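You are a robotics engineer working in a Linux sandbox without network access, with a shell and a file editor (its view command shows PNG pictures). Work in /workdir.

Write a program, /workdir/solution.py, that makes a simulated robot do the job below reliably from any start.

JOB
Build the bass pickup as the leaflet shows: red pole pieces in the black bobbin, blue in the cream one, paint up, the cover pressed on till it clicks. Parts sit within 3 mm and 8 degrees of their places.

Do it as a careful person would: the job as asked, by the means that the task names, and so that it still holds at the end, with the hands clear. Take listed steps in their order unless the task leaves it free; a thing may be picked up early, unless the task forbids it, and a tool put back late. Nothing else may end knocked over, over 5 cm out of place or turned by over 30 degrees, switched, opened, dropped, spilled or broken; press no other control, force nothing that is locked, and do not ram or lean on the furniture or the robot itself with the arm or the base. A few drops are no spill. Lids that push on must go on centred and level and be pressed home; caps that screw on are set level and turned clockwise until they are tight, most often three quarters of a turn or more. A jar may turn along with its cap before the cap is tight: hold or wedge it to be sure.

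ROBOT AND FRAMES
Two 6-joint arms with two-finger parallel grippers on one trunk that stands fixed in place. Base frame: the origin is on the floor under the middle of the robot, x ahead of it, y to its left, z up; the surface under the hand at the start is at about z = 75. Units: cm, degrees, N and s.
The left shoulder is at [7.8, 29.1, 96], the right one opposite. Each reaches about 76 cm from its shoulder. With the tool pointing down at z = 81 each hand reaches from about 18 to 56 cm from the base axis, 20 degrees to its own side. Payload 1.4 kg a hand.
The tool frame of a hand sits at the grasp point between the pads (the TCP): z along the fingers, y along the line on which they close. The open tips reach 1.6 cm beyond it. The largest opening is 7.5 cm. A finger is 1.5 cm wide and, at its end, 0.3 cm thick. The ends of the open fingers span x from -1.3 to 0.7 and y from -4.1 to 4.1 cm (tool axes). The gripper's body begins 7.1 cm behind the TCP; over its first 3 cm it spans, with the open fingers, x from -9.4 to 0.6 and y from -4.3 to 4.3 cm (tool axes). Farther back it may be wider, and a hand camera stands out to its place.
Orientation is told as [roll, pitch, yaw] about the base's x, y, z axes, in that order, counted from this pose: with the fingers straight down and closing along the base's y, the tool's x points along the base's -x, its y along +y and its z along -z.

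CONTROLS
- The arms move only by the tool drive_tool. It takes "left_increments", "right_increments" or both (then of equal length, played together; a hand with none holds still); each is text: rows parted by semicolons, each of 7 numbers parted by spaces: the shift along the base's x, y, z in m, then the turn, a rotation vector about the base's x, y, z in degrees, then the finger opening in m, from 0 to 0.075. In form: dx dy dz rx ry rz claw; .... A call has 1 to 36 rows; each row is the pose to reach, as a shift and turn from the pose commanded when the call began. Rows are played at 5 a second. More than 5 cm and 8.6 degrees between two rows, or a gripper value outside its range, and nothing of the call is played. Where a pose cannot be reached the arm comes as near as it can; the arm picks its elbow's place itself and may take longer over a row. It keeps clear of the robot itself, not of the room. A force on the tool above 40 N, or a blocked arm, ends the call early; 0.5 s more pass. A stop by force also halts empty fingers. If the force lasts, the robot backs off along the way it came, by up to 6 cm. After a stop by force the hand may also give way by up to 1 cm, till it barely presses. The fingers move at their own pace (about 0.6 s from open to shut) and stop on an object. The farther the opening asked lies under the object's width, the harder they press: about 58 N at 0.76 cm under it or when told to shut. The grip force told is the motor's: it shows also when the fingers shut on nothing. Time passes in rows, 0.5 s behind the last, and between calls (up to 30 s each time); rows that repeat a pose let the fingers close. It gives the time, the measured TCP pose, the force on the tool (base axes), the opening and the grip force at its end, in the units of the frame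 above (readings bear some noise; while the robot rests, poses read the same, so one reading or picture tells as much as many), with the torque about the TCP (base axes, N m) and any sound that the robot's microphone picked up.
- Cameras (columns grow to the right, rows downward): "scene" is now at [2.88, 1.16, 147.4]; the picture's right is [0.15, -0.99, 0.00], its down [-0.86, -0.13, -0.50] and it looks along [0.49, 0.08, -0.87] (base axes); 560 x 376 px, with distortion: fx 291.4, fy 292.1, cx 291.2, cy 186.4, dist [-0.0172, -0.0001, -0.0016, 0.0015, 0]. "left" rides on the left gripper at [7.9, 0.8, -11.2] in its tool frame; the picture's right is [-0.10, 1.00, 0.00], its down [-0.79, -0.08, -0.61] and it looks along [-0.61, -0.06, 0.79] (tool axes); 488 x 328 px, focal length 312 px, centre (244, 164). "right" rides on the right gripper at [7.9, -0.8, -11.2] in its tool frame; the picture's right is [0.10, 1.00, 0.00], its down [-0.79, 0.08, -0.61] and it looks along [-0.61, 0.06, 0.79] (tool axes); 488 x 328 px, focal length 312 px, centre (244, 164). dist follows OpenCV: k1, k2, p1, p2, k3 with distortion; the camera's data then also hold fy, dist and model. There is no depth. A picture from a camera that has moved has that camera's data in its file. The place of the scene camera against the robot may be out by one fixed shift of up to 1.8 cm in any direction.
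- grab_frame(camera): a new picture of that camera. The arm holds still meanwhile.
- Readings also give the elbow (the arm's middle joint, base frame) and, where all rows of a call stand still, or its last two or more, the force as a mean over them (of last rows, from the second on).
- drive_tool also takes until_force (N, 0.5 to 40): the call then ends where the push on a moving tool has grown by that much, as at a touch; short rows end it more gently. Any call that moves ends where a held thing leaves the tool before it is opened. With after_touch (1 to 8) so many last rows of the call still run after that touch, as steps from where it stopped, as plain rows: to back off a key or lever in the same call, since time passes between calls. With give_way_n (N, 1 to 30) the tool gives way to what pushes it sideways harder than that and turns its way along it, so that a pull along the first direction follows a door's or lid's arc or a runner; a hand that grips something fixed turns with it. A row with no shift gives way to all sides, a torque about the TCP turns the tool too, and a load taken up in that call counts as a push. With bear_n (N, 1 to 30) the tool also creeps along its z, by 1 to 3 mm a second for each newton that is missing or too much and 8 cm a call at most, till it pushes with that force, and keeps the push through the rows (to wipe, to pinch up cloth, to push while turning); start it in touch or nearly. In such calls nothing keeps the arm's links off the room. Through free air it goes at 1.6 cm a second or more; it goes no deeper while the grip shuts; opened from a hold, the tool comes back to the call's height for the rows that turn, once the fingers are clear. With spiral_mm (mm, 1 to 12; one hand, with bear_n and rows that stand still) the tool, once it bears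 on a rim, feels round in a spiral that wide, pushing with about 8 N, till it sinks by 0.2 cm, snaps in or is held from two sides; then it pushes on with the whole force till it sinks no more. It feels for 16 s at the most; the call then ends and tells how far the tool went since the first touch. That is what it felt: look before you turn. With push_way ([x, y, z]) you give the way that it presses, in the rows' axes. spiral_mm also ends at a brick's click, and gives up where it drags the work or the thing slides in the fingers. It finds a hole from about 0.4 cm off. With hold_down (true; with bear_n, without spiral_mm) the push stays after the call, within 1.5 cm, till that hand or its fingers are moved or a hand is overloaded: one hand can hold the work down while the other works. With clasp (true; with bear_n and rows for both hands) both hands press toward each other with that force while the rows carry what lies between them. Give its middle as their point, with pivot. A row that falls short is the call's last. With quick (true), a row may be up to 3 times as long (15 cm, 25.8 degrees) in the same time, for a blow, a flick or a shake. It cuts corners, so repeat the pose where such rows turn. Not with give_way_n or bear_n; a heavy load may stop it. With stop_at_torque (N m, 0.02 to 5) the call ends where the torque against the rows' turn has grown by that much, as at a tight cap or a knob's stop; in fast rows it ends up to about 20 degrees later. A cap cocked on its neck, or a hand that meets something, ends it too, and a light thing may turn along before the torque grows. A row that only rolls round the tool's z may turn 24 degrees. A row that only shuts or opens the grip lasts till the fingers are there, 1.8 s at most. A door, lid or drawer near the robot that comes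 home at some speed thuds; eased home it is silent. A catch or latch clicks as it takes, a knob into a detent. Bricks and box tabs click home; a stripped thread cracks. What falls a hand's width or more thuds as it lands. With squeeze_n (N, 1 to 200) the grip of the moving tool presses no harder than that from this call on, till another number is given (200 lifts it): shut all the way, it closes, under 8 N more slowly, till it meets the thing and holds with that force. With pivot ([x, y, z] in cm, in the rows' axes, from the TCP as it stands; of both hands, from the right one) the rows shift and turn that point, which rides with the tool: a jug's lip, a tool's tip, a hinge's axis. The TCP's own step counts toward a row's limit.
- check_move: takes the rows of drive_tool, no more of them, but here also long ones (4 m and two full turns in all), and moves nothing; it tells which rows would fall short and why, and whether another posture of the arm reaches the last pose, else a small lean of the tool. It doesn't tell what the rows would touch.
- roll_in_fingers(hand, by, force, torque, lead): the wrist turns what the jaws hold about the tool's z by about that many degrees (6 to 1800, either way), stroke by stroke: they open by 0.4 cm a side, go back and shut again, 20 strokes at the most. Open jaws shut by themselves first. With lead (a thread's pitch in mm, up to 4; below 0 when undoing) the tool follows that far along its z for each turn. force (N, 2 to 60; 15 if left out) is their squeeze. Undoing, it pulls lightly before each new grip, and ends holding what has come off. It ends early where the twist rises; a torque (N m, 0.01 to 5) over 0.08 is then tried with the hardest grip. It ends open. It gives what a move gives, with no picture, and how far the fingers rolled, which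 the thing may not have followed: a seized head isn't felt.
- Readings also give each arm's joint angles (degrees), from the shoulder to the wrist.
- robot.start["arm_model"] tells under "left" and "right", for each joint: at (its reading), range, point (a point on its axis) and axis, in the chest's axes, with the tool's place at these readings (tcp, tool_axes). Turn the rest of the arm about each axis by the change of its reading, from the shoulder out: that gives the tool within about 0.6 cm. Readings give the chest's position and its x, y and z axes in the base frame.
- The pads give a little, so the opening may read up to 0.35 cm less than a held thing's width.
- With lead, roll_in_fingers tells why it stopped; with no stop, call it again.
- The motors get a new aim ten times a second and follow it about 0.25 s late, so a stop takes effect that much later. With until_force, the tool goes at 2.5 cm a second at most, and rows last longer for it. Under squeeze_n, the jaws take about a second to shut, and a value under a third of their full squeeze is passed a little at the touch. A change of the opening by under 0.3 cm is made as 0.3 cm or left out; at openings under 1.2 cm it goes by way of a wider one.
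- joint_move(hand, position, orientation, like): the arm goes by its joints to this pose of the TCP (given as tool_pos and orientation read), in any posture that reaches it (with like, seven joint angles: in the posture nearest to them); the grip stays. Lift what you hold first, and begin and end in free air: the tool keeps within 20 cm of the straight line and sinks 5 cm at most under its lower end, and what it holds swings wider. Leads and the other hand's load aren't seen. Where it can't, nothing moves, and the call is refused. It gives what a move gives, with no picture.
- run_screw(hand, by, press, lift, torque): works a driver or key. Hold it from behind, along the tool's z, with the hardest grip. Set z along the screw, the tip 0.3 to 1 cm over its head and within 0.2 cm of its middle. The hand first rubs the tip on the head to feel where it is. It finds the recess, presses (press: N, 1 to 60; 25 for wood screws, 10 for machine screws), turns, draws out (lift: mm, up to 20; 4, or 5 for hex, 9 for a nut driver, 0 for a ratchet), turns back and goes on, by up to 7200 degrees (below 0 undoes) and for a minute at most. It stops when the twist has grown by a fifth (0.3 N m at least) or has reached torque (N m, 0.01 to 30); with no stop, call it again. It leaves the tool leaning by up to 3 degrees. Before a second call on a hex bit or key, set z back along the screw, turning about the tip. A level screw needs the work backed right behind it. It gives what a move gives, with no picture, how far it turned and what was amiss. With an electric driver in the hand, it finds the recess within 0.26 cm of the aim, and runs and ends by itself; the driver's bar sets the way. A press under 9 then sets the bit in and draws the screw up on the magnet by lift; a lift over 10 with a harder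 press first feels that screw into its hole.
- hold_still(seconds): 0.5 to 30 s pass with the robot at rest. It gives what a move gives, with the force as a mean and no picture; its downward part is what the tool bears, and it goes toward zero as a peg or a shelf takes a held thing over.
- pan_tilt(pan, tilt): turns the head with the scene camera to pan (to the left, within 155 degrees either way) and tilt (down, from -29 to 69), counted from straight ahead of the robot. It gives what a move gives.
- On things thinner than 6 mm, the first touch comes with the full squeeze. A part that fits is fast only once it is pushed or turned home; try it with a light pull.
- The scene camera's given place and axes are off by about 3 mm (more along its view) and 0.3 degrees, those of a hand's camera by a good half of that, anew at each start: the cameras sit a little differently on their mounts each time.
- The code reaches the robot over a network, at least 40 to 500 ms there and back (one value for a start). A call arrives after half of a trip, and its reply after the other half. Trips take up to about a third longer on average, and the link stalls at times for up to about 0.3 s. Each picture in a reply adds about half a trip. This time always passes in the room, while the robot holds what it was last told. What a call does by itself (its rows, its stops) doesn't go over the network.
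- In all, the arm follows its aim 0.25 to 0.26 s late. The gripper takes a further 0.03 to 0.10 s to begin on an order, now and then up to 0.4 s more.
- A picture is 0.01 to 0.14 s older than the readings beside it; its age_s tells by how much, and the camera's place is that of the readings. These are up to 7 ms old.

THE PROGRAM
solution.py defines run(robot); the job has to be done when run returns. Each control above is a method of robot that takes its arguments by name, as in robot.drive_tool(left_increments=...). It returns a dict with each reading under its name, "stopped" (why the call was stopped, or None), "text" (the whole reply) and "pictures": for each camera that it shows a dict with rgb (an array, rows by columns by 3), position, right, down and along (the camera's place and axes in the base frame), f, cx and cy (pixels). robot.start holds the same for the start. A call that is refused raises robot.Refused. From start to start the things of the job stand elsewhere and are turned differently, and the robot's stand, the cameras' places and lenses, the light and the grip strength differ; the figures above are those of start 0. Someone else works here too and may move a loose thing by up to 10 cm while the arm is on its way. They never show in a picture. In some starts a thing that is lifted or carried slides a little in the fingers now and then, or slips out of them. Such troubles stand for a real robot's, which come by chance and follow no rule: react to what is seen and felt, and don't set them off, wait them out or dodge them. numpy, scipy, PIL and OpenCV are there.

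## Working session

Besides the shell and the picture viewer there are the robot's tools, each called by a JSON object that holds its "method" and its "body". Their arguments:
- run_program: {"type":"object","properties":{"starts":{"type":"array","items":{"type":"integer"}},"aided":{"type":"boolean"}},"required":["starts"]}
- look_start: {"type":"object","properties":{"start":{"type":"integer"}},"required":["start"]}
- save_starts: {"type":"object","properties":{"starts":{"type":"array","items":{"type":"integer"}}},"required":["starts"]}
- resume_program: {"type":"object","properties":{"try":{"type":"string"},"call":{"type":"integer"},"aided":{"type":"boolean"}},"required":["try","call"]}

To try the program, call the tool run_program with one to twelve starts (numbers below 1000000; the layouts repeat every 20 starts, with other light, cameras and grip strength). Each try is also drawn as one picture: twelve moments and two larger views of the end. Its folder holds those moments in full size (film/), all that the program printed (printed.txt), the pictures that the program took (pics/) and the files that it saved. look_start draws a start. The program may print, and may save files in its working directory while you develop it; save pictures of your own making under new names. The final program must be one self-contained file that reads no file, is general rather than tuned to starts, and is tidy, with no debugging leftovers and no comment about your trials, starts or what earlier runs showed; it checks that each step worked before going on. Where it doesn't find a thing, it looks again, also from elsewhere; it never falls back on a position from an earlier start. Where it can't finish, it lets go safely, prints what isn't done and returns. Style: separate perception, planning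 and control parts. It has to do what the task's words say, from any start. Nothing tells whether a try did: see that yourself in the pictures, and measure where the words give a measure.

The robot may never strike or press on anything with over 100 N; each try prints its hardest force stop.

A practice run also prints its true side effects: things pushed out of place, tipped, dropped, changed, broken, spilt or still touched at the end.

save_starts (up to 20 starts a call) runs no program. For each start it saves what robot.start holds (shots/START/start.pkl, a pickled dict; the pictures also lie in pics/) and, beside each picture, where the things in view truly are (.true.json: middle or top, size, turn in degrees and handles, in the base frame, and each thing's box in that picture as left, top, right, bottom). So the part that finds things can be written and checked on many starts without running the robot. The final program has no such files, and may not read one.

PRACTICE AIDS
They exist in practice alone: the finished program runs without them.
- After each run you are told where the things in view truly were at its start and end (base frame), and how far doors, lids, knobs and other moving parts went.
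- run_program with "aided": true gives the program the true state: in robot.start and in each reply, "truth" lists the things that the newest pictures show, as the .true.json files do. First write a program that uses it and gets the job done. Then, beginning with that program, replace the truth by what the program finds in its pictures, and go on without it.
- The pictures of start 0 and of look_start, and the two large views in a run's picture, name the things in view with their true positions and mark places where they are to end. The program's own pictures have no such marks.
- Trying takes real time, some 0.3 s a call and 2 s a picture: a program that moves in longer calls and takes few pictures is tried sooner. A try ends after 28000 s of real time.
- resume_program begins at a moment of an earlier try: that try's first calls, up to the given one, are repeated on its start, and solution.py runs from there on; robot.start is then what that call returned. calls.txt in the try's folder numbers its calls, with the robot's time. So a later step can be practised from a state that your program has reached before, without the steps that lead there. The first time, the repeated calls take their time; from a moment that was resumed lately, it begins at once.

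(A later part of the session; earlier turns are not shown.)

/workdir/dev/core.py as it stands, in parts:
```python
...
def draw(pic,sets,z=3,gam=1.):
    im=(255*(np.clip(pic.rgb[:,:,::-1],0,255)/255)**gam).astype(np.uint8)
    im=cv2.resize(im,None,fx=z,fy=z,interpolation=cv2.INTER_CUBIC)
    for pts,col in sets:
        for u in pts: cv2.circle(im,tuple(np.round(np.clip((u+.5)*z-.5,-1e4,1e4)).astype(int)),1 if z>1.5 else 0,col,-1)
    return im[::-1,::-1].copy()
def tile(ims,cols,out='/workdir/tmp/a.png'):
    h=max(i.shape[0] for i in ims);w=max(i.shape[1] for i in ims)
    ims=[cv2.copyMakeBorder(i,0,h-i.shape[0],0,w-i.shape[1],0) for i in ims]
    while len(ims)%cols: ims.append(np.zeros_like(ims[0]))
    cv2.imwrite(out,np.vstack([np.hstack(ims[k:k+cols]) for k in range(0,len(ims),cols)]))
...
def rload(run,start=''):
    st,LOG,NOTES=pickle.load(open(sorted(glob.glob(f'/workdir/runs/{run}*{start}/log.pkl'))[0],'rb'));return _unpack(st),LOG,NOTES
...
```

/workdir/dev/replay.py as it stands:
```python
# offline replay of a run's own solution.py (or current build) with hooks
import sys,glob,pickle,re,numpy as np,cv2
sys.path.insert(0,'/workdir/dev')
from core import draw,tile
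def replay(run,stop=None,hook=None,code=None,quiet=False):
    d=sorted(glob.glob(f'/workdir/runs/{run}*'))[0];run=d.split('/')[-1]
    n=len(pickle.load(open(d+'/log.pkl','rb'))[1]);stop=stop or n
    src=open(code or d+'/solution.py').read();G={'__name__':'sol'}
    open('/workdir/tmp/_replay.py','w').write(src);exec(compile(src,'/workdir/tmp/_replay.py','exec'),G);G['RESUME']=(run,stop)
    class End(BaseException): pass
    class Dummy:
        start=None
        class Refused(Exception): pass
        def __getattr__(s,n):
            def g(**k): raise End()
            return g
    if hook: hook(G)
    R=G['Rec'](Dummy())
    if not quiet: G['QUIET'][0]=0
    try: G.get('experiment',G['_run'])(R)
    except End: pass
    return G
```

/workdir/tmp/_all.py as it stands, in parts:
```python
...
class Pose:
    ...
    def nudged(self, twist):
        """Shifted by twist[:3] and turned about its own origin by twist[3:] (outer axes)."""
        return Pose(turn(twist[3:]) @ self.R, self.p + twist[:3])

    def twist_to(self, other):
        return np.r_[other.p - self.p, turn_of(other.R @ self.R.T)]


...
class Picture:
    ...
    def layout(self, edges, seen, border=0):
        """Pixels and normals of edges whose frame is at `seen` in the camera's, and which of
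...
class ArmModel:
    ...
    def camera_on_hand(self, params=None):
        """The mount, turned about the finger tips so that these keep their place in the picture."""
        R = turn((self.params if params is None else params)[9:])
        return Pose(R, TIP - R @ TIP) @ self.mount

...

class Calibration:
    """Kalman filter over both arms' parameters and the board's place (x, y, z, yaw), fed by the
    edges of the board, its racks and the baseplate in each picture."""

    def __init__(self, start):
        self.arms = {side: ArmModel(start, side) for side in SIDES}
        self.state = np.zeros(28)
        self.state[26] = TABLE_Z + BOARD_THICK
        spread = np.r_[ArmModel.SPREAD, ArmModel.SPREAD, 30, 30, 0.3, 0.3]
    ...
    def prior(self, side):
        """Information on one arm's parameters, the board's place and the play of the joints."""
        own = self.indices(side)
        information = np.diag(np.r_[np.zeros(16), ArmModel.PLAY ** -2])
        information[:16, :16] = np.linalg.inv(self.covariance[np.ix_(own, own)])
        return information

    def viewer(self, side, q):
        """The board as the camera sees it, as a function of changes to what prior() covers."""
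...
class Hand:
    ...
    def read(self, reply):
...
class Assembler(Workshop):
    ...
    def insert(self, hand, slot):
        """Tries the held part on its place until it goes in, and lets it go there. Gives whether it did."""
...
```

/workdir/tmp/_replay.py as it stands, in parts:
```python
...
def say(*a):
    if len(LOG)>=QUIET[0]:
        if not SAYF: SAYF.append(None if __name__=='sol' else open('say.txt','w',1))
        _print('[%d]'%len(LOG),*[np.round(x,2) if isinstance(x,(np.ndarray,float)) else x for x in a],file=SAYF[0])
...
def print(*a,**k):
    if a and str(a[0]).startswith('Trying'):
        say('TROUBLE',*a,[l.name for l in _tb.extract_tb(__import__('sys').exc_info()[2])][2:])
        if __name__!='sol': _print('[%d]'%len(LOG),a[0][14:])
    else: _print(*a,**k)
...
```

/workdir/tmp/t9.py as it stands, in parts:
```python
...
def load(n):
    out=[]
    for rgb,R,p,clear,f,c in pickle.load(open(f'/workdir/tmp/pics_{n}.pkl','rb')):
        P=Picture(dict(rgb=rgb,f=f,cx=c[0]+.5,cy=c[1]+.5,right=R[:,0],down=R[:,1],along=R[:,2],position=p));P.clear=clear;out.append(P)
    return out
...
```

```bash
cd /workdir && cat src/a_geometry.py src/e_scene.py | sed -n 1,400p; sed -n 110,330p src/f_finding.py
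```

```text
import contextlib
import copy
import functools
import itertools
import re
from dataclasses import dataclass

import cv2
import numpy as np
from scipy import ndimage, optimize
from scipy.spatial.transform import Rotation


class Trouble(Exception):
    """A step could not be done as planned."""


# ======================================================================================
# Geometry
# ======================================================================================

EX, EY, EZ = np.eye(3)
TOOL_DOWN = np.diag([-1.0, 1.0, -1.0])


def unit(v):
    return np.asarray(v, float) / np.linalg.norm(v)


def turn(vector):
    """Rotation matrix of a rotation vector (radians)."""
    return cv2.Rodrigues(np.asarray(vector, float))[0]


def turn_of(matrix):
    """Rotation vector (radians) of a rotation matrix."""
    return Rotation.from_matrix(matrix).as_rotvec()


def about(axis, degrees):
    return turn(np.asarray(axis) * np.radians(degrees))


def angle_between(a, b):
    return np.degrees(np.arccos(np.clip(unit(a) @ unit(b), -1, 1)))


def turn_onto(a, b):
    """The smallest rotation that takes direction a to direction b."""
    axis = np.cross(unit(a), unit(b))
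    size = np.linalg.norm(axis)
    if size < 1e-9:
        return np.eye(3) if np.dot(a, b) > 0 else about(unit(np.cross(a, [0.3, 0.5, 0.8])), 180)
    return about(axis / size, angle_between(a, b))


def tool_axes(yaw=0.0, pitch=0.0, roll=0.0):
    """Axes of a downward tool; with a negative pitch the fingers lean away from the camera."""
    return about(EZ, yaw) @ about(EY, pitch) @ about(EX, roll) @ TOOL_DOWN


class Pose:
    """A rigid placement: axes R and origin p."""

    def __init__(self, R=None, p=(0, 0, 0)):
        self.R = np.eye(3) if R is None else R
        self.p = np.asarray(p, float)

    def __call__(self, points):
        return np.asarray(points, float) @ self.R.T + self.p

    def __matmul__(self, other):
        return Pose(self.R @ other.R, self(other.p))

    @property
    def inv(self):
        return Pose(self.R.T, -self.p @ self.R)

    def shifted(self, shift):
        return Pose(self.R, self.p + shift)

    def nudged(self, twist):
        """Shifted by twist[:3] and turned about its own origin by twist[3:] (outer axes)."""
        return Pose(turn(twist[3:]) @ self.R, self.p + twist[:3])

    def twist_to(self, other):
        return np.r_[other.p - self.p, turn_of(other.R @ self.R.T)]


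def blend(a, b, share):
    return a.nudged(a.twist_to(b) * share)


def box_corners(low, high):
    return np.array([[x, y, z] for x in (low[0], high[0]) for y in (low[1], high[1])
                     for z in (low[2], high[2])], float)


def distance_to_segment(points, a, b):
    share = np.clip((points - a) @ (b - a) / ((b - a) @ (b - a)), 0, 1)
    return np.linalg.norm(points - a - np.outer(share, b - a), axis=1)


class Chain:
    """Kinematics of one arm, from the robot's own arm model."""

    MOVING = [0, 1, 3, 4, 5, 6]
    STRAIGHT_ELBOW = np.radians(13.8)

    def __init__(self, start, side):
        model = start["arm_model"][side]
        chest = np.asarray(start["chest position"], float)
        self.q0 = np.radians(model["at"])[self.MOVING]
        self.low, self.high = np.radians(model["range"])[self.MOVING].T
        self.low[2] = self.STRAIGHT_ELBOW
        self.points = np.array(model["point"])[self.MOVING] + chest
        self.axes = np.array([unit(a) for a in np.array(model["axis"])[self.MOVING]])
        axes = Rotation.from_matrix(np.transpose(model["tool_axes"])).as_matrix()
        self.tool0 = Pose(axes, model["tcp"] + chest)

    def frames(self, q):
        """The tool's pose, and a point on and the direction of each joint's axis."""
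        link, points, axes = Pose(), [], []
        for point, axis, change in zip(self.points, self.axes, q - self.q0):
            points.append(link(point))
            axes.append(link.R @ axis)
            R = turn(axis * change)
            link = link @ Pose(R, point - R @ point)
        return link @ self.tool0, np.array(points), np.array(axes)

    def pose(self, q):
        return self.frames(q)[0]

    def jacobian(self, q):
        tool, points, axes = self.frames(q)
        return tool, np.vstack([np.cross(axes, tool.p - points).T, axes.T])

    def solve(self, goal, seed=None):
        """Joint angles that put the tool at goal, or None."""
        q = self.seed(goal) if seed is None else np.array(seed)
        scale = np.array([1, 1, 1, 20, 20, 20.0])
        for _ in range(25):
            tool, J = self.jacobian(q)
            error = tool.twist_to(goal) * scale
            size = np.linalg.norm(error)
            if size < 1e-3:
                return q
            J = J * scale[:, None]
            step = np.linalg.solve(J.T @ J + min(1.0, size) * np.eye(6), J.T @ error)
            q = q + step * min(1.0, 0.5 / np.abs(step).max())
            q[2] = max(q[2], self.STRAIGHT_ELBOW + 0.03)
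        return None

    def seed(self, goal):
        reach = goal.p - self.points[0]
        azimuth = np.arctan2(reach[1], reach[0]) * self.axes[0][2]
        return np.r_[azimuth, np.radians([35, 80, 60, 90, 0])]

    def margin(self, q):
        """Degrees to the nearest end of a joint's range."""
        return np.degrees(min((q - self.low).min(), (self.high - q).min()))


# ======================================================================================
# The scene: what stands where
# ======================================================================================

class Solid:
    """A box, or an upright cylinder if `round`, with its middle at pose."""

    def __init__(self, pose, half, round=False):
        self.pose, self.half, self.round = pose, np.asarray(half, float), round

    @staticmethod
    def between(low, high):
        return Solid(Pose(None, np.add(low, high) / 2), np.subtract(high, low) / 2)

    def placed(self, pose):
        return Solid(pose @ self.pose, self.half, self.round)

    def outline(self):
        """Points whose convex hull is the solid."""
        if self.round:
            return self.pose(np.vstack([circle(EZ * z, self.half[0], 12).points for z in (-self.half[2], self.half[2])]))
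        return self.pose(box_corners(-self.half, self.half))

    def surface(self):
        """Points along the solid's edges and, if it is round, its sides."""
        if self.round:
            return self.pose(np.vstack([circle(EZ * z, self.half[0], 12).points
                                        for z in np.linspace(-1, 1, 4) * self.half[2]]))
        return self.pose(slab(EZ * self.half[2], self.half, 0.4, 2 * self.half[2]).points)

    def distance(self, points):
        local = np.abs((points - self.pose.p) @ self.pose.R)
        if self.round:
            out = np.stack([np.hypot(local[..., 0], local[..., 1]), local[..., 2]], -1) - self.half[1:]
        else:
            out = local - self.half
        return np.linalg.norm(np.maximum(out, 0), axis=-1) + np.minimum(out.max(-1), 0)

    def hides(self, eye, points, margin):
        """Which points lie in or behind the solid, seen from an eye."""
        rays = (points - eye) @ self.pose.R + 1e-9
        ends = (np.multiply.outer((-1, 1), self.half + margin) - self.pose.inv(eye))[:, None] / rays
        return np.maximum(ends.min(0).max(1), 0) < np.minimum(ends.max(0).min(1), 1)


def in_sight(points, eye, solids, margin=-0.03):
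    """Which points none of the solids hides from an eye."""
    return ~np.any([solid.hides(eye, points, margin) for solid in solids] + [np.zeros(len(points), bool)], 0)


SIZES = {"pole": (POLE_RADIUS, POLE_RADIUS, POLE_LONG / 2),
         "bobbin": (*BOBBIN_HALF, BOBBIN_HIGH / 2), "cover": (*COVER_HALF, COVER_HIGH / 2)}


class Part:
    """A loose part; its pose is that of its top face in the board's frame."""

    def __init__(self, kind, colour, pose):
        self.kind, self.colour, self.pose = kind, colour, pose
        self.half = np.array(SIZES[kind])
        self.fitted = False
        self.sureness = 0.0

    def __str__(self):
        return f"{self.colour} {self.kind}"

    def at(self, pose):
        moved = copy.copy(self)
        moved.pose = pose
        return moved

    def matches(self, other, within):
        """Whether another part is like this one and stands upright where this one does."""
        across = abs(other.pose.R[:, 0] @ self.pose.R[:, 1]) * (self.kind != "pole")
        return (str(other) == str(self) and other.tilt < 6 and across < 0.05
                and np.linalg.norm(other.pose.p - self.pose.p) < within)

    @property
    def foot(self):
        return self.pose((0, 0, -2 * self.half[2]))

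    @property
    def middle(self):
        return self.pose((0, 0, -self.half[2]))

    @property
    def top(self):
        """The height of its highest point."""
        return self.solid().outline()[:, 2].max()

    @property
    def tilt(self):
        return angle_between(self.pose.R[:, 2], EZ)

    @property
    def heading(self):
        """The direction (degrees) to which its top is tilted."""
        return np.degrees(np.arctan2(self.pose.R[1, 2], self.pose.R[0, 2]))

    def solid(self):
        return Solid(Pose(self.pose.R, self.middle), self.half, self.kind == "pole")

    def edges(self, seen):
        """Its edges for a camera in whose frame it is at `seen`."""
        if self.kind == "pole":
            return pole_edges(seen.inv.p)
        edges = BOBBIN_EDGES if self.kind == "bobbin" else COVER_EDGES
        if angle_between(seen.inv.p, EZ) > 68:
            return edges[edges.drop != 0]
        return edges


LEAFLET_FOOT, LEAFLET_LEAN = Pose(about(EY, 22.5), (12.4, -12.7, -BOARD_THICK)), (5.0, 24.8, 14.0)
SUPPORTS = [Solid.between((-200, -200, -50), (200, 200, -BOARD_THICK)),
            Solid.between((-BOARD_HALF[0], -BOARD_HALF[1], -5), (*BOARD_HALF, 0)),
            Solid.between((-PLATE_HALF[0], -PLATE_HALF[1], -1), (*PLATE_HALF, PLATE_TOP))]
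RACKS = [Solid(Pose(None, (x, y, RACK_TOP / 2)), (*RACK_HALF, RACK_TOP / 2)) for x, y in RACK_AT]
SUPPORTS += RACKS
PINS = [Solid(Pose(None, (x, y, 0)), (0.2, 0.2, PIN_TOP), True) for x in (-PIN_X, PIN_X) for y in (-PIN_Y, PIN_Y)]
TAB_PINS = [Solid(Pose(None, (0, y, 0)), (TAB_HALF, TAB_HALF, 0.7)) for y in (-5.7, 5.7)]
BACKGROUND = [Solid(LEAFLET_FOOT @ Pose(None, (LEAFLET_LEAN[0], 0, LEAFLET_LEAN[2])), LEAFLET_LEAN),
              Solid(Pose(None, (18.3, 17.5, 0)), (2.9, 2.9, 4.9), True), Solid.between((15.4, 13, -5), (60, 90, 0.6)),
              Solid.between((21.5, 13, -5), (60, 90, 5.5)), Solid.between((25, -90, -5), (60, 90, 22))]


@functools.lru_cache(64)
def hand_points(opening):
    """Points on the hand's surface (tool frame), close together near the finger tips."""
    points = []
    for back in np.r_[np.arange(0, 3, 0.25), np.arange(3, 8.8, 0.47)]:
        near, far = TIP[0] + TIP_REACH[0], min(TIP[0] - TIP_REACH[1], -np.interp(back, (0, 5.1, 8.7), (0.45, 4.95, 9.35)))
        thick = np.interp(back, (0, 2.7, 5.9, 7.0), (0.28, 0.76, 2.1, 2.7))
        for share in np.linspace(0, 1, 4 if back < 2 else 5):
            for y in (0, thick + (0.3 - thick) * share):
                points += [(near + (far - near) * share, s * (opening / 2 + y), TIP[2] - back) for s in (1, -1)]
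    points += [(x, y, z) for x in (-9.4, -7, -4.5, -2, 0.8) for y in (-4.5, -2.2, 0, 2.2, 4.5) for z in (-7.1, -11, -16)]
    points += [(x, y, -6.5) for x in (-1.5, 0.8) for y in (-6.5, 6.5)]
    lens = Pose(about(EY, -37.7), (7.9, 0, -11.2))
    return np.vstack([points, lens(box_corners((-2.4, -3.2, -2.6), (2.4, 3.2, 0.4)))])


class Scene:
    """The fixed things and the parts seen so far."""

    def __init__(self):
        self.parts = []

    def solids(self, but=()):
        return SUPPORTS + PINS + TAB_PINS + BACKGROUND + [p.solid() for p in self.parts if p not in but]

    def around(self, part):
        """The solids that may hide some of a part."""
        return SUPPORTS[1:] + [p.solid() for p in self.parts if p is not part]

    def landmarks(self, eye):
        """The edges in sight whose places are known."""
        sets = [(None, BOARD_EDGES)] + [(p, p.edges(Pose(None, -eye) @ p.pose).placed(p.pose))
                                        for p in self.parts if p.fitted and p.kind == "bobbin"]
        return sum(edges[in_sight(edges.points, eye, [p.solid() for p in self.parts if p is not owner], 0.08)]
                   for owner, edges in sets)

    def heights(self, points, but=()):
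        """The height of what lies under points."""
        heights = np.full(len(points), -BOARD_THICK)
        for solid in SUPPORTS + [p.solid() for p in self.parts if p not in but and (p.fitted or p.kind != "pole" and p.tilt < 3)]:
            top = solid.pose.p[2] + solid.half[2]
            under = solid.distance(np.c_[points[:, :2], np.full(len(points), top - 0.01)]) < 0
            heights[under] = np.maximum(heights[under], top)
        return heights

    def in_bore(self, part):
        """Whether a pole piece stands in a hole of a rack or of a bobbin."""
        bores = [(x, y + k * RACK_PITCH, 0) for x, y in RACK_AT for k in (-1.5, -0.5, 0.5, 1.5)]
        bores += [p.pose((0, y, 0)) for p in self.parts if p.kind == "bobbin" for y in BORE_Y]
        nearest = np.linalg.norm((bores - part.middle)[:, :2], axis=1).min()
        return part.kind == "pole" and abs(part.tilt - 90) > 80 and nearest < 0.35

    def floors(self, part):
        """The heights on which a pole piece at about its place may rest."""
        if self.in_bore(part):
            return np.array([SEAT if np.hypot(*part.middle[:2]) < 4 else 0.0])
        return self.heights(part.middle + circle((0, 0, 0), 0.35, 8).points)

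    def resting(self, part):
        """The pose in which a bobbin or cover would come to rest from where it is."""
        foot = rectangle((0, 0, -2 * part.half[2]), part.half[:2] - 0.06, 0.12, 0).points
        pose, middle = part.pose, part.middle
        for _ in range(3):
            points = pose(foot)
            plane = optimize.linprog([1, 0, 0], -np.c_[np.ones(len(foot)), points[:, :2] - middle[:2]],
                                     -self.heights(points, [part]), bounds=[(-2, 9), (-1.3, 1.3), (-1.3, 1.3)]).x
            up = unit([-plane[1], -plane[2], 1])
            top = np.r_[middle[:2], plane[0] + part.half[2] / up[2]] + part.half[2] * up
            pose = Pose(turn_onto(pose.R[:, 2], up) @ pose.R, top)
        return pose

    def gap_under(self, part):
        """How far a part is from being held up; negative if it sinks into something."""
        points = part.solid().surface()
        if self.in_bore(part):
            return points[:, 2].min() - self.floors(part)[0]
        gaps = np.min([solid.distance(points) for solid in self.solids([part]) if solid not in BACKGROUND], 0)
        if part.kind == "pole" and 20 < part.tilt % 90 < 70 and gaps.min() > -0.15:
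            return gaps[(points - part.middle) @ part.pose.R[:, 2] * part.pose.R[2, 2] > 0].min()
        return gaps.min()

    def clearance(self, poses, opening, but=(), carried=None):
        """Least gap between the hand at these poses and anything else. Points far from the tips
        are less sure, so they count as nearer. `carried` are more points in the tool's frame."""
        points = hand_points(round(float(opening), 1))
        doubt = 0.07 * np.maximum(np.linalg.norm(points[:, ::2] - TIP[::2], axis=1) - 1.2, 0)
        if carried is not None:
            points, doubt = np.vstack([points, carried]), np.r_[doubt, np.zeros(len(carried))]
        points = np.array([pose(points) for pose in poses])
        low, high = points.min((0, 1)) - 4, points.max((0, 1)) + 4
        gap = 4.0
        for solid in self.solids(but):
            corners = solid.outline()
            if (corners.max(0) > low).all() and (corners.min(0) < high).all():
                gap = min(gap, (solid.distance(points) - doubt).min())
        return gap


def block_attitudes(kind):
    """How a bobbin or cover may lie: level, or tilted over an edge, with the height of its top."""
    corners = Part(kind, "", Pose()).solid().outline()
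    leans = [np.eye(3)] + [about(axis, tilt) for tilt in (8, 15, 23, 31, 40) for axis in (EX, EY, -EX, -EY)]
    turns = [lean @ about(EZ, yaw) for lean in leans for yaw in range(0, 180, 5)]
    poses = [Pose(R, EZ * (level - (corners @ R[2]).min())) for R in turns
             for level in (-BOARD_THICK, 0, 0.7, SEAT + BOBBIN_HIGH, SEAT + POLE_LONG)]
    return [pose for pose in poses if pose.p[2] < (2 * SIZES[kind][2] + 0.7 if np.abs(pose.R[2, 1]) > 0.4 else 4.5)]


def settle(part, pictures, scene):
    """Fits a bobbin or cover in a pose in which it can rest, and notes how well that fits."""
    pictures = sorted(pictures, key=lambda picture: np.linalg.norm(picture.camera.p - part.pose.p))
    start, = search_edges(views_of(part, pictures[:5]), information_of((0.15, 0.15, 0.1, 1, 1, 1.5)), 1)
    part.pose = part.pose.nudged(start)
    fit_part(part, pictures, (0.3, 0.3, 0.15, 4, 4, 4), (4, 3, 3))
    free = part.pose
    level = min((-BOARD_THICK, 0), key=lambda z: abs(z + part.half[2] - part.middle[2]))
    flat = Pose(turn_onto(free.R[:, 2], EZ) @ free.R, np.r_[free.p[:2], level + 2 * part.half[2]])
    results = []
    for pose, loose, worth in ((flat, 0, 1.0), (scene.resting(part), 1, 0.97), (free, 2, 0.85)):
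        part.pose = pose
        fit = fit_part(part, pictures, (0.2, 0.2, 0.02 * loose ** 2, 0.5 * loose ** 2, 0.5 * loose ** 2, 3))
        results.append((fit.matched / (fit.shown + 40) * worth - max(0, abs(scene.gap_under(part)) - 0.25), part.pose))
    outline, part.pose = max(results, key=lambda result: result[0])
    holes = part.edges(Pose(None, -EZ))
    facing = [p for p in pictures if angle_between(p.camera.p - part.pose.p, part.pose.R[:, 2]) < 62]
    fits = [track_edges(view, information_of((0.14, 0.14, 0, 0, 0, 0.5)))
            for view in views_of(part, facing[:6], holes[holes.drop == 0])]
    part.sureness = (outline + sum(f.matched for f in fits) / (sum(f.shown for f in fits) + 30)) / 2


def shade(part, pictures):
    """Whether a bobbin's top face is black or cream."""
    spots = part.pose([(x, y, 0) for x in (-0.8, 0.8) for y in (-3.8, -1.9, 0, 1.9, 3.8)])
    ratios = []
    for picture in pictures:
        pixels = picture.project(spots)
        usual = np.median(picture.level[picture.clear > 0])
        ratios += list(sample(picture.level, pixels)[picture.shows(pixels)] / usual)
    return "cream" if ratios and np.median(ratios) > 0.85 else "black"


def find_block(kind, pictures, scene, volume, expected=()):
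    """The likeliest bobbin or cover that the pictures show, apart from those in the scene. The
    expected poses are tried first."""
    known = [part.solid() for part in scene.parts if kind != "cover" or not part.fitted]
    pictures = [p.hiding(RACKS + known) for p in pictures]
    guesses = []
    for pose in itertools.chain(expected, volume.best_poses(pictures, kind, scene, 14)):
        guesses.append(Part(kind, "black", pose))
        settle(guesses[-1], showing(pictures, pose.p), scene)
        if guesses[-1].sureness > 0.75:
            break
    part = max(guesses, key=lambda guess: guess.sureness)
    if kind == "bobbin":
        part.colour = shade(part, pictures)
    return part


def paint_patches(point, colour, pictures):
    """For each picture that shows a pole's worth of paint near a point: the picture, the pixels
    around the point, and how clearly each shows paint."""
    for picture in pictures:
        radius = 1.05 * picture.focal / np.linalg.norm(point - picture.camera.p)
        steps = np.linspace(-radius, radius, 25)
        disc = np.stack(np.meshgrid(steps, steps), -1).reshape(-1, 2)
        disc = disc[np.hypot(*disc.T) <= radius] + picture.project(point)
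        paint = sample(picture.paint(colour), disc)
        if picture.shows(disc).mean() > 0.85 and 0.1 < paint.mean() < 0.7:
            yield picture, disc, paint


def paint_middle(point, colour, pictures):
    """The middle of the patch of paint that several pictures show near a point."""
    for _ in range(3):
        normal, right = 0.02 * np.eye(3), 0.02 * point
        for picture, disc, paint in paint_patches(point, colour, pictures):
            ray = unit(picture.rays(paint @ disc / paint.sum()))
            across = np.eye(3) - np.outer(ray, ray)
            normal, right = normal + across, right + across @ picture.camera.p
        point = np.linalg.solve(normal, right)
    return point


def meets_paint(pose, eye, rays):
    """Which rays from the eye meet a pole piece at this pose on its paint, and how far along."""
    eye, rays = pose.inv(eye), rays @ pose.R + 1e-9
    square, middle = (rays[:, :2] ** 2).sum(1), -rays[:, :2] @ eye[:2]
    chord = np.sqrt(np.maximum(middle ** 2 - square * (eye[:2] @ eye[:2] - POLE_RADIUS ** 2), 0))
    ends = np.sort((np.array([[0], [-POLE_LONG]]) - eye[2]) / rays[:, 2], 0)
    enter, leave = np.maximum((middle - chord) / square, ends[0]), np.minimum((middle + chord) / square, ends[1])
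    return (enter < leave) & (eye[2] + enter * rays[:, 2] > -PAINT_LONG), enter


def paint_mismatch(pose, patches):
    """How unlike the patches of paint are to those that a pole piece at this pose would show.
    Near pictures count most, and a patch may come out a little small."""
    misses, weights = [], []
    for picture, disc, paint in patches:
        expected = meets_paint(pose, picture.camera.p, picture.rays(disc))[0] + 1e-6
        shift = expected @ disc / expected.sum() - paint @ disc / paint.sum()
        expected = meets_paint(pose, picture.camera.p, picture.rays(disc + shift))[0]
        misses.append(np.where(expected, 0.7 * (1 - paint), 1.3 * paint).sum() / (paint.sum() + expected.sum()) * 2)
        weights.append(np.linalg.norm(picture.camera.p - pose.p) ** -3)
    return np.average(misses, weights=weights)


def edge_support(part, pictures):
    """How much speaks for a part's edges in the pictures."""
    layouts = [(p, *p.layout(edges, place(np.zeros(6)))) for p, edges, place in views_of(part, pictures)]
    return sum(p.support(pixels[usable], normals[usable]) for p, pixels, normals, usable in layouts)


POLE_AXES = [(EZ, 0.0), (-EZ, 0.5)] + [(about(EZ, yaw) @ about(EY, tilt) @ EZ, 0.2 if tilt == 90 else 1.0)
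                                       for tilt in (30, 60, 90, 120) for yaw in range(0, 360, 15)]


def orient_pole(colour, point, pictures, scene):
    """The pole piece whose paint is near a point (standing, upside down, lying or leaning), or None."""
    middle = paint_middle(point, colour, pictures)
    patches = list(paint_patches(middle, colour, pictures))
    pictures = [picture for picture, _, _ in patches]
    scored = []
    for axis, rarity in POLE_AXES:
        part = Part("pole", colour, Pose(turn_onto(EZ, axis), middle + axis * PAINT_LONG / 2))
        gap = abs(scene.gap_under(part))
        if gap < 0.6 and len(patches) > 1:
            scored.append((rarity + (gap / 0.25) ** 2 + 12 * paint_mismatch(part.pose, patches)
                           - 0.08 * edge_support(part, pictures) / len(pictures), part))
    if not scored:
        return None
    part = min(scored, key=lambda pair: pair[0])[1]
    if abs(part.tilt % 90 - 45) > 40:
        foot = part.solid().surface()[:, 2].min()
        levels = scene.floors(part)
        part.pose = part.pose.shifted(EZ * (levels[np.abs(levels - foot).argmin()] - foot))
    fit_part(part, pictures, pole_spread(part, 0.15), (3, 2))
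    return part


def pole_spread(part, shift, rise=0.0):
    """How a pole piece may differ from its pose and still stand, lie or lean as it does."""
    if abs(part.tilt % 90 - 45) < 40:
        return shift, shift, 0.1, 8, 8, 8
    return shift, shift, rise, 0, 0, 8 * (abs(part.tilt - 90) < 5)


def find_pole(colour, pictures, scene, volume):
    """The clearest pole piece of a colour that the pictures show apart from those in the scene, or None."""
    pictures = [p.hiding([part.solid() for part in scene.parts if part.colour == colour]) for p in pictures]
    scores = volume.paint(pictures, colour)
    for _ in range(6):
        k, j, i = np.unravel_index(scores.argmax(), scores.shape)
        if scores[k, j, i] < 0.5:
            break
        part = orient_pole(colour, volume.point((k, j, i)), pictures, scene)
        if part:
            part.sureness = scores[k, j, i]
            return part
        scores[:, max(0, j - 4):j + 5, max(0, i - 4):i + 5] = 0
    return None


def paint_score(part, picture, around):
    """How well the paint around a pole piece agrees with its pose: 1 at best, about 0 if it is too
    dark or hidden to tell, less if the pole isn't there."""
    eye, middle = picture.camera.p, part.pose((0, 0, -PAINT_LONG / 2))
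    distance = picture.camera.inv(middle)[2]
    steps = np.linspace(-1, 1, 25) * picture.focal / max(distance, 2)
    pixels = np.stack(np.meshgrid(steps, steps), -1).reshape(-1, 2) + picture.project(middle)
    rays = picture.rays(pixels)
    expected, along = meets_paint(part.pose, eye, rays)
    shown = picture.shows(pixels) & in_sight(eye + rays * np.where(expected, along, distance)[:, None], eye, around, 0.03)
    paint = sample(picture.paint(part.colour, wary=False), pixels)
    bare = (1 - paint) * np.clip((sample(picture.smooth, pixels).mean(1) - 15) / 25, 0, 1)
    return (np.where(expected, paint - 0.5 * bare, -0.7 * paint) @ shown) / ((expected & shown).sum() + 10)


def follow(part, picture, spread, around=(), frame=Pose(), held=False):
    """Looks in one picture for a part that may have moved by about `spread` along a frame's axes.
    The fit has the part's pose, a score to compare fits by, and whether the part was seen."""
    local, eye = frame.inv @ part.pose, picture.camera.inv @ frame
    edges = part.edges(eye @ local)
    edges = edges[in_sight(part.pose(edges.points), picture.camera.p, around)]
    if held and part.kind == "pole":
        edges = edges[edges.points[:, 2] > -PAINT_LONG - 0.01]  # bare metal mirrors what is near it
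    view = picture, edges, lambda x: eye @ local.nudged(x)
    information = information_of(spread)
    fits = [fit_edges([view], information, (3, 2, 2), guess)
            for guess in [np.zeros(6)] + search_edges([view], information, 4)]
    for fit in fits:
        fit.pose = frame @ local.nudged(fit.x)
        fit.score = fit.matched - 0.35 * fit.shown - 0.5 * fit.x @ information @ fit.x
        fit.seen = fit.share > 0.5 and fit.matched > 40
        if part.kind == "pole":
            paint = fit.paint = paint_score(part.at(fit.pose), picture, around)
            fit.score += 30 * paint
            outlined = fit.share > (0.55 if paint > -0.15 else 0.75) and fit.matched > (15 if paint > -0.15 else 35)
            fit.seen = outlined or paint > (-0.25 if held else 0.1)
    return max(fits, key=lambda fit: fit.score)


def height_in_place(part, pictures, scene):
    """How far above its place a part sits that should be there: inf if the pictures show that it
    isn't there, and nan if they don't show the place."""
    fits = [follow(part, picture, (0.03, 0.03, 0.4, 1.5, 1, 0.5), scene.around(part)) for picture in pictures]
    for f in fits: say('in place', str(part), tw(f.x), f.matched, f.shown, round(getattr(f, 'paint', 0), 2))
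    heights = [part.at(fit.pose).top - part.top if fit.seen else np.inf
               for fit in fits if fit.shown > (12 if part.kind == "pole" else 60)]
    return sorted(heights)[(len(heights) - 1) // 2] if heights else np.nan
```

```bash
cd /workdir && cat > tmp/r16.py <<'E'
import sys; sys.path.insert(0,'/workdir/dev')
from replay import *
ims=[]
def hook(G):
    C=G['Calibration'];old=C.observe
    def observe(self,side,picture,q,landmarks,learn):
        n=len(G['LOG'])
        if n>=int(sys.argv[2]):
            place=self.viewer(side,q);P=self.prior(side).copy();P[16:,16:]=np.diag(np.radians([0.5,0.5,0.5,1.6,0.6,0.6])**-2)
            fits=[G['fit_edges']([(picture,landmarks,place)],P,(4,3,2),g) for g in G['search_edges']([(picture,landmarks,place)],P,10)]
            f=max(fits,key=lambda f:f.matched-0.35*f.shown-1.5*f.x@P@f.x)
            print(n,f.matched,f.shown,np.round(np.degrees(f.x[16:]),1),G['tw'](picture.camera.twist_to(place(f.x).inv)),np.round(np.degrees(q),1),np.round(np.degrees(self.arms[side].params),1))
            px,_,u=picture.layout(landmarks,place(f.x));p0,_,u0=picture.layout(landmarks,place(f.x*0))
            ims.append(draw(picture,[(px[u],(0,255,0)),(p0[u0],(0,0,255))],1.5,0.8))
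        return old(self,side,picture,q,landmarks,learn)
    C.observe=observe
replay(sys.argv[1],int(sys.argv[3]),hook,quiet=True)
tile(ims[:6],2)
E
python3 tmp/r16.py 027_start16 45 64
```

```text
45 145 178 [ 0.1  0.   0.4  1.2  0.5 -0.6] [-4.9  0.8 -1.7  0.8  1.1 -0.6] [  6.2  70.5  37.2  74.8  60.8 -83.9] [ 3.  -0.7 -0.5 -5.2 -0.1  0.9  0.4 -0.1  0.5 -0.  -0.1  0. ]
47 101 172 [-0.1 -0.2  0.   3.8  0.1 -0.1] [-8.1  1.1  2.8  0.2  2.7  0.3] [  6.1  76.8  27.1  77.8  60.2 -84.3] [ 3.2  0.4 -1.4 -4.9 -0.1  0.8  0.3 -0.5  0.8 -0.  -0.1  0.1]
49 135 170 [-0.2 -0.1  0.5  1.5 -0.1 -1. ] [-2.5  2.5 -0.8 -0.2  0.1 -0.2] [  6.2  74.   33.3  75.5  59.5 -84.4] [ 3.2  0.4 -1.4 -4.9 -0.1  0.8  0.3 -0.5  0.8 -0.  -0.1  0.1]
51 110 161 [ 0.4 -0.   0.3  2.   0.8 -1.1] [-0.5  5.1  0.7  0.7  0.5 -0.6] [  5.6  74.9  31.3  75.6  60.5 -84.5] [ 3.2  0.4 -1.4 -4.9 -0.1  0.8  0.3 -0.5  0.8 -0.  -0.1  0.1]
53 106 209 [ 0.5  0.7  0.6  4.4 -0.9  0.1] [-12.9   1.7 -10.2  -0.7   4.9   0.4] [  6.1  78.7  23.5  80.2  60.1 -87.6] [ 3.2  0.4 -1.4 -4.9 -0.1  0.8  0.3 -0.5  0.8 -0.  -0.1  0.1]
55 129 261 [-0.3 -0.   0.3  3.9  0.1 -1.3] [-6.9 11.1 -0.3  0.   2.4  0. ] [  5.9  76.3  26.5  82.1  58.2 -87.3] [ 3.2  0.4 -1.4 -4.9 -0.1  0.8  0.3 -0.5  0.8 -0.  -0.1  0.1]
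57 87 94 [-0.2  0.2  0.2  0.7 -0.  -0.2] [-1.2  2.  -3.2  0.4  1.  -0.1] [ 25.1  71.9  34.2  80.1 105.4 -92.5] [ 3.2  0.4 -1.4 -4.9 -0.1  0.8  0.3 -0.5  0.8 -0.  -0.1  0.1]
59 105 108 [ 0.1 -0.1 -0.  -0.1 -0.1 -0.2] [ 0.2 -0.4  0.4 -0.1 -0.2 -0.3] [12.6 59.6 42.3 69.  90.5 -1.4] [ 3.3  0.6 -1.6 -4.8 -0.1  0.8  0.4 -0.6  0.8 -0.  -0.1  0.1]
61 61 67 [ 0.  -0.9 -0.6 -1.8  0.1 -0.1] [ 3.3 -0.1 10.7  0.3 -3.4 -0.1] [-2.5 72.2 36.6 77.3 66.8 88.4] [ 3.3  0.6 -1.6 -4.8 -0.1  0.8  0.3 -0.6  0.7 -0.  -0.1  0.1]
64 102 115 [ 0.1 -0.1  0.  -0.6  0.3 -0.1] [ 1.2 -1.1  0.6  0.1 -0.8 -0.3] [ 19.1  57.1  63.2  66.6 120.4  91.4] [ 3.3  0.6 -1.6 -4.8 -0.1  0.8  0.3 -0.6  0.7 -0.  -0.1  0.1]
[64] track [ 5.4  3.1  1.1 -0.   0.  -1.1] 62 234 0
[64] TROUBLE Trying again: the black bobbin isn't where it was. ['fetch', 'pick']
```

View /workdir/tmp/a.png

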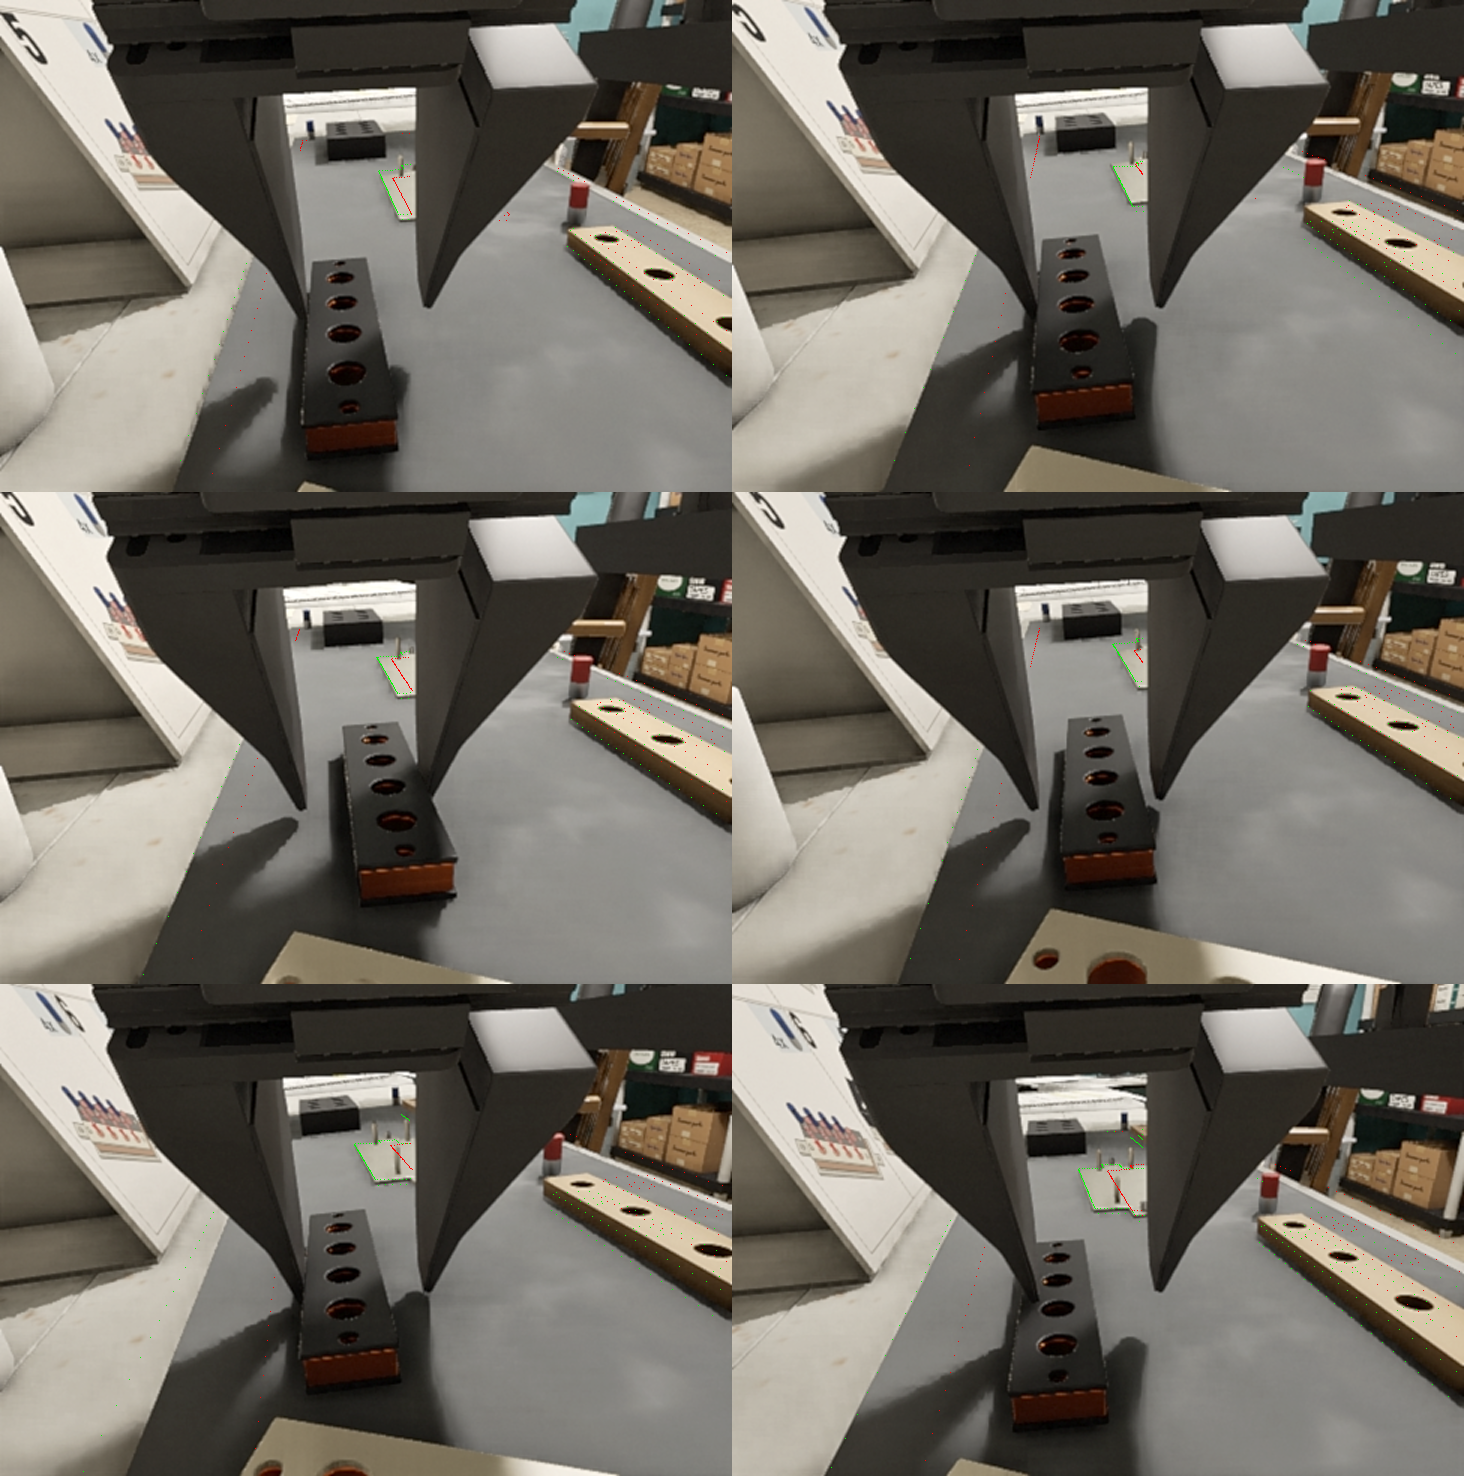

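```bash
cd /workdir && cat > tmp/r16.py <<'E'
import sys; sys.path.insert(0,'/workdir/dev')
from replay import *
ims=[]
def hook(G):
    C=G['Calibration'];old=C.observe;keep={}
    def observe(self,side,picture,q,landmarks,learn):
        n=len(G['LOG'])
        if n>=int(sys.argv[2]):
            if not keep: keep['state']=self.state.copy();keep['p']=self.arms[side].params.copy()
            st,pp=self.state,self.arms[side].params
            self.state,self.arms[side].params=keep['state'],keep['p']
            cam=self.viewer(side,q)(np.zeros(22)).inv
            mount=self.arms[side].camera_on_hand()
            self.state,self.arms[side].params=st,pp
            place=lambda x:cam.nudged(x).inv
            best=None
            for dx in (-2,-1.5,-1,-.5,0,.5):
                P=G['information_of']((.4,.3,.3,.8,.8,.8));g0=np.r_[dx,0,0,0,0,0];pl=lambda x:place(x+g0)
                for g in G['search_edges']([(picture,landmarks,pl)],P,4):
                    f=G['fit_edges']([(picture,landmarks,pl)],P/9,(4,3,2),g);f.x=f.x+g0
                    if best is None or f.matched-.35*f.shown>best.matched-.35*best.shown: best=f
            f=best;h0=cam@mount.inv;h1=cam.nudged(f.x)@mount.inv
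            print(n,f.matched,f.shown,'hand',G['tw'](h0.twist_to(h1)),'tip',np.round(h0(G['TIP']),2),np.round(h1(G['TIP']),2),np.round(np.degrees(q),1))
            px,_,u=picture.layout(landmarks,place(f.x))
            ims.append(draw(picture,[(px[u],(0,255,0))],1.5,0.8))
        return old(self,side,picture,q,landmarks,learn)
    C.observe=observe
replay(sys.argv[1],int(sys.argv[3]),hook,quiet=True)
tile(ims[:6],2)
E
python3 tmp/r16.py 027_start16 45 64; python3 - <<'E'
import sys; sys.path.insert(0,'/workdir/dev')
from core import *
st,LOG,N=rload('027_start16')
for i in (46,52): print(LOG[i-1][2]['text'])
E
```

```text
45 163 183 hand [-8.3  2.7 -1.7  0.1  0.1 -0.1] tip [ 6.36 16.49  2.08] [ 5.52 16.76  1.92] [  6.2  70.5  37.2  74.8  60.8 -83.9]
47 154 168 hand [-20.3   3.5  -2.6   0.1   0.   -0.2] tip [ 7.6  16.23  1.06] [ 5.57 16.58  0.8 ] [  6.1  76.8  27.1  77.8  60.2 -84.3]
49 148 170 hand [-12.5   4.6  -2.    0.1   0.1  -0.1] tip [ 6.73 16.04  0.88] [ 5.48 16.51  0.68] [  6.2  74.   33.3  75.5  59.5 -84.4]
51 141 162 hand [-14.9   3.4  -2.    0.1   0.1  -0.2] tip [ 7.47 16.83  0.87] [ 5.97 17.17  0.67] [  5.6  74.9  31.3  75.6  60.5 -84.5]
53 173 204 hand [-29.2   5.6  -4.1   0.1  -0.   -0.1] tip [ 7.76 16.29  0.97] [ 4.85 16.85  0.56] [  6.1  78.7  23.5  80.2  60.1 -87.6]
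55 223 247 hand [-24.3   6.5  -2.8   0.1   0.1  -0. ] tip [ 6.33 16.01  1.88] [ 3.9  16.66  1.6 ] [  5.9  76.3  26.5  82.1  58.2 -87.3]
57 88 93 hand [-7.4  4.1 -3.9  0.2  0.4  0. ] tip [ 5.49 13.27  3.85] [ 4.74 13.69  3.46] [ 25.1  71.9  34.2  80.1 105.4 -92.5]
59 106 109 hand [-2.3 -1.4 -4.1 -0.5 -0.7 -0.8] tip [ 5.18 15.97  8.72] [ 4.97 15.82  8.32] [12.6 59.6 42.3 69.  90.5 -1.4]
61 67 68 hand [ 7.8  0.6 13.6  0.6 -4.1 -0.2] tip [ 6.8  18.21  4.  ] [ 7.68 18.29  5.36] [-2.5 72.2 36.6 77.3 66.8 88.4]
64 104 115 hand [-0.3 -0.6 -0.7  0.1 -0.6 -0.3] tip [ 1.48 16.46  2.21] [ 1.47 16.4   2.14] [ 19.1  57.1  63.2  66.6 120.4  91.4]
[64] track [ 5.4  3.1  1.1 -0.   0.  -1.1] 62 234 0
[64] TROUBLE Trying again: the black bobbin isn't where it was. ['fetch', 'pick']
time: 90.6
left_tool_pos: [56.91, 20.09, 78.05]
left_orientation: [-5.2, -29.4, -88.7]
left_wrist_force: [0.6, -0.3, 1.5]
left_torque: [0.1, 0.07, 0.07]
left_grip_width: 3.6
left_finger_force: 0.3
left_joint angles: [6.1, 75.8, 0.0, 28.9, 77.0, 60.2, -84.4]
left_elbow: [33.39, 27.11, 102.5]
right_tool_pos: [23.84, -41.63, 99.51]
right_orientation: [-2.9, -2.2, 5.5]
right_wrist_force: [0.3, 0.6, -0.8]
right_torque: [-0.05, 0.0, -0.07]
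right_grip_width: 7.5
right_finger_force: 0.1
right_joint angles: [-25.9, -8.1, 0.0, 108.4, 76.3, 91.3, -31.4]
right_elbow: [4.41, -29.19, 122.11]
left joints allow a turn about the tool's z of: [30.0, 0.0]
chest position: [0.0, 0.0, 96.01]
chest axes: [[1.0, 0.0, 0.0], [0.0, 1.0, 0.0], [0.0, 0.0, 1.0]]
time: 100.5
left_tool_pos: [57.09, 20.17, 77.94]
left_orientation: [-4.1, -29.6, -92.0]
left_wrist_force: [4.5, -1.1, 0.8]
left_torque: [0.08, 0.07, 0.03]
left_grip_width: 3.61
left_finger_force: 0.0
left_joint angles: [6.0, 77.7, 0.0, 25.4, 79.3, 60.2, -87.7]
left_elbow: [33.6, 27.12, 101.6]
right_tool_pos: [23.84, -41.63, 99.52]
right_orientation: [-2.9, -2.3, 5.5]
right_wrist_force: [-0.4, 0.0, -0.6]
right_torque: [-0.05, -0.06, -0.05]
right_grip_width: 7.5
right_finger_force: 0.0
right_joint angles: [-25.9, -8.1, 0.0, 108.4, 76.3, 91.3, -31.4]
right_elbow: [4.41, -29.19, 122.11]
left joints allow a turn about the tool's z of: [30.0, 0.0]
chest position: [0.0, 0.0, 96.01]
chest axes: [[1.0, 0.0, 0.0], [0.0, 1.0, 0.0], [0.0, 0.0, 1.0]]
```

```bash
cd /workdir && cat > tmp/el.py <<'E'
import sys,glob,re,pickle,numpy as np
for d in sorted(sum([glob.glob(f'/workdir/runs/{r}_*') for r in sys.argv[1:]],[])):
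    try: st,LOG,_=pickle.load(open(d+'/log.pkl','rb'));txt=open(d+'/say.txt').read()
    except Exception: continue
    L={int(m[1]):m[2] for m in re.finditer(r'\[(\d+)\] LOOK (.*)',txt)}
    last=None;out=[]
    for i,(n,k,r) in enumerate(LOG,1):
        if n=='drive_tool' and isinstance(r,dict): last=r
        if n=='grab_frame' and last:
            q=last[k['camera']+'_joint angles']
            if q[3]<48: out.append(f"{i}:{q[3]:.0f}"+(' '+' '.join(L[i].replace('[','[ ').split()[:6]) if i in L else ''))
    print(d.split('/')[-1],len(out),' | '.join(out)[:900])
E
python3 tmp/el.py 025 026 027
```

```text
025_start0 0 
025_start11 0 
025_start15 33 17:46 | 38:41 | 64:46 | 356:45 | 375:42 | 381:41 | 383:47 | 385:43 | 400:44 | 419:41 | 425:39 | 427:46 | 429:44 | 444:45 | 463:41 | 469:40 | 471:46 | 473:43 | 488:44 | 507:41 | 513:40 | 515:46 | 517:43 | 532:45 | 551:41 | 557:40 | 559:46 | 561:43 | 576:44 | 595:40 | 601:39 | 603:46 | 605:43
025_start18 3 186:47 433 524 [ 2.3 3.7 -1.9 | 188:33 | 190:40
025_start2 0 
025_start9 0 
026_start1 8 15:46 | 17:44 | 34:41 | 38:42 | 267:47 | 348:48 | 391:43 | 393:42
026_start12 0 
026_start14 0 
026_start20 0 
026_start31 0 
026_start35 49 15:46 | 17:43 | 38:36 | 64:47 | 169:46 | 195:42 | 206:43 | 317:42 | 322:42 | 324:46 | 337:46 | 339:43 | 358:39 | 364:39 | 366:46 | 368:42 | 372:44 | 377:44 | 379:42 | 383:45 | 388:37 | 390:44 | 394:44 | 399:41 | 401:46 | 414:45 | 416:42 | 435:39 | 441:40 | 443:46 | 445:42 | 449:43 | 454:42 | 456:46 | 460:44 | 465:42 | 467:46 | 471:44 | 476:43 | 478:45 | 491:46 | 493:43 | 512:39 | 518:40 | 520:46 | 522:42 | 526:43 | 531:41 | 533:46
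027_start13 0 
027_start16 20 17:48 | 45:38 146 179 [ -5.9 1.7 -2.5 | 47:29 43 111 [ 3.7 7.4 2. | 49:34 114 168 [ -2. -7.1 0.1 | 51:33 82 153 [ 0.1 -2.5 0. | 53:25 42 129 [ 5.4 11.5 4.1 | 55:28 56 177 [ 6.7 2.7 1. | 57:36 84 89 [ -1.3 2.2 -3.3 | 59:42 | 61:36 25 71 [ 2.2 1.3 -1.8 | 78:46 | 249:39 | 251:39 | 253:41 | 255:40 | 257:41 | 260:33 | 354:46 | 358:46 155 255 [ 1.8 -2.8 -3.3 | 384:35
027_start17 0 
027_start19 1 38:47
027_start32 0 
027_start4 0 
027_start55 21 15:46 | 17:45 | 38:36 | 64:47 | 201:45 | 252:42 | 254:45 | 256:45 | 258:44 | 259:44 | 378:40 | 380:46 | 382:42 | 404:40 | 406:47 | 408:41 | 411:45 | 413:45 | 421:39 | 423:46 | 425:41
027_start7 0 
```

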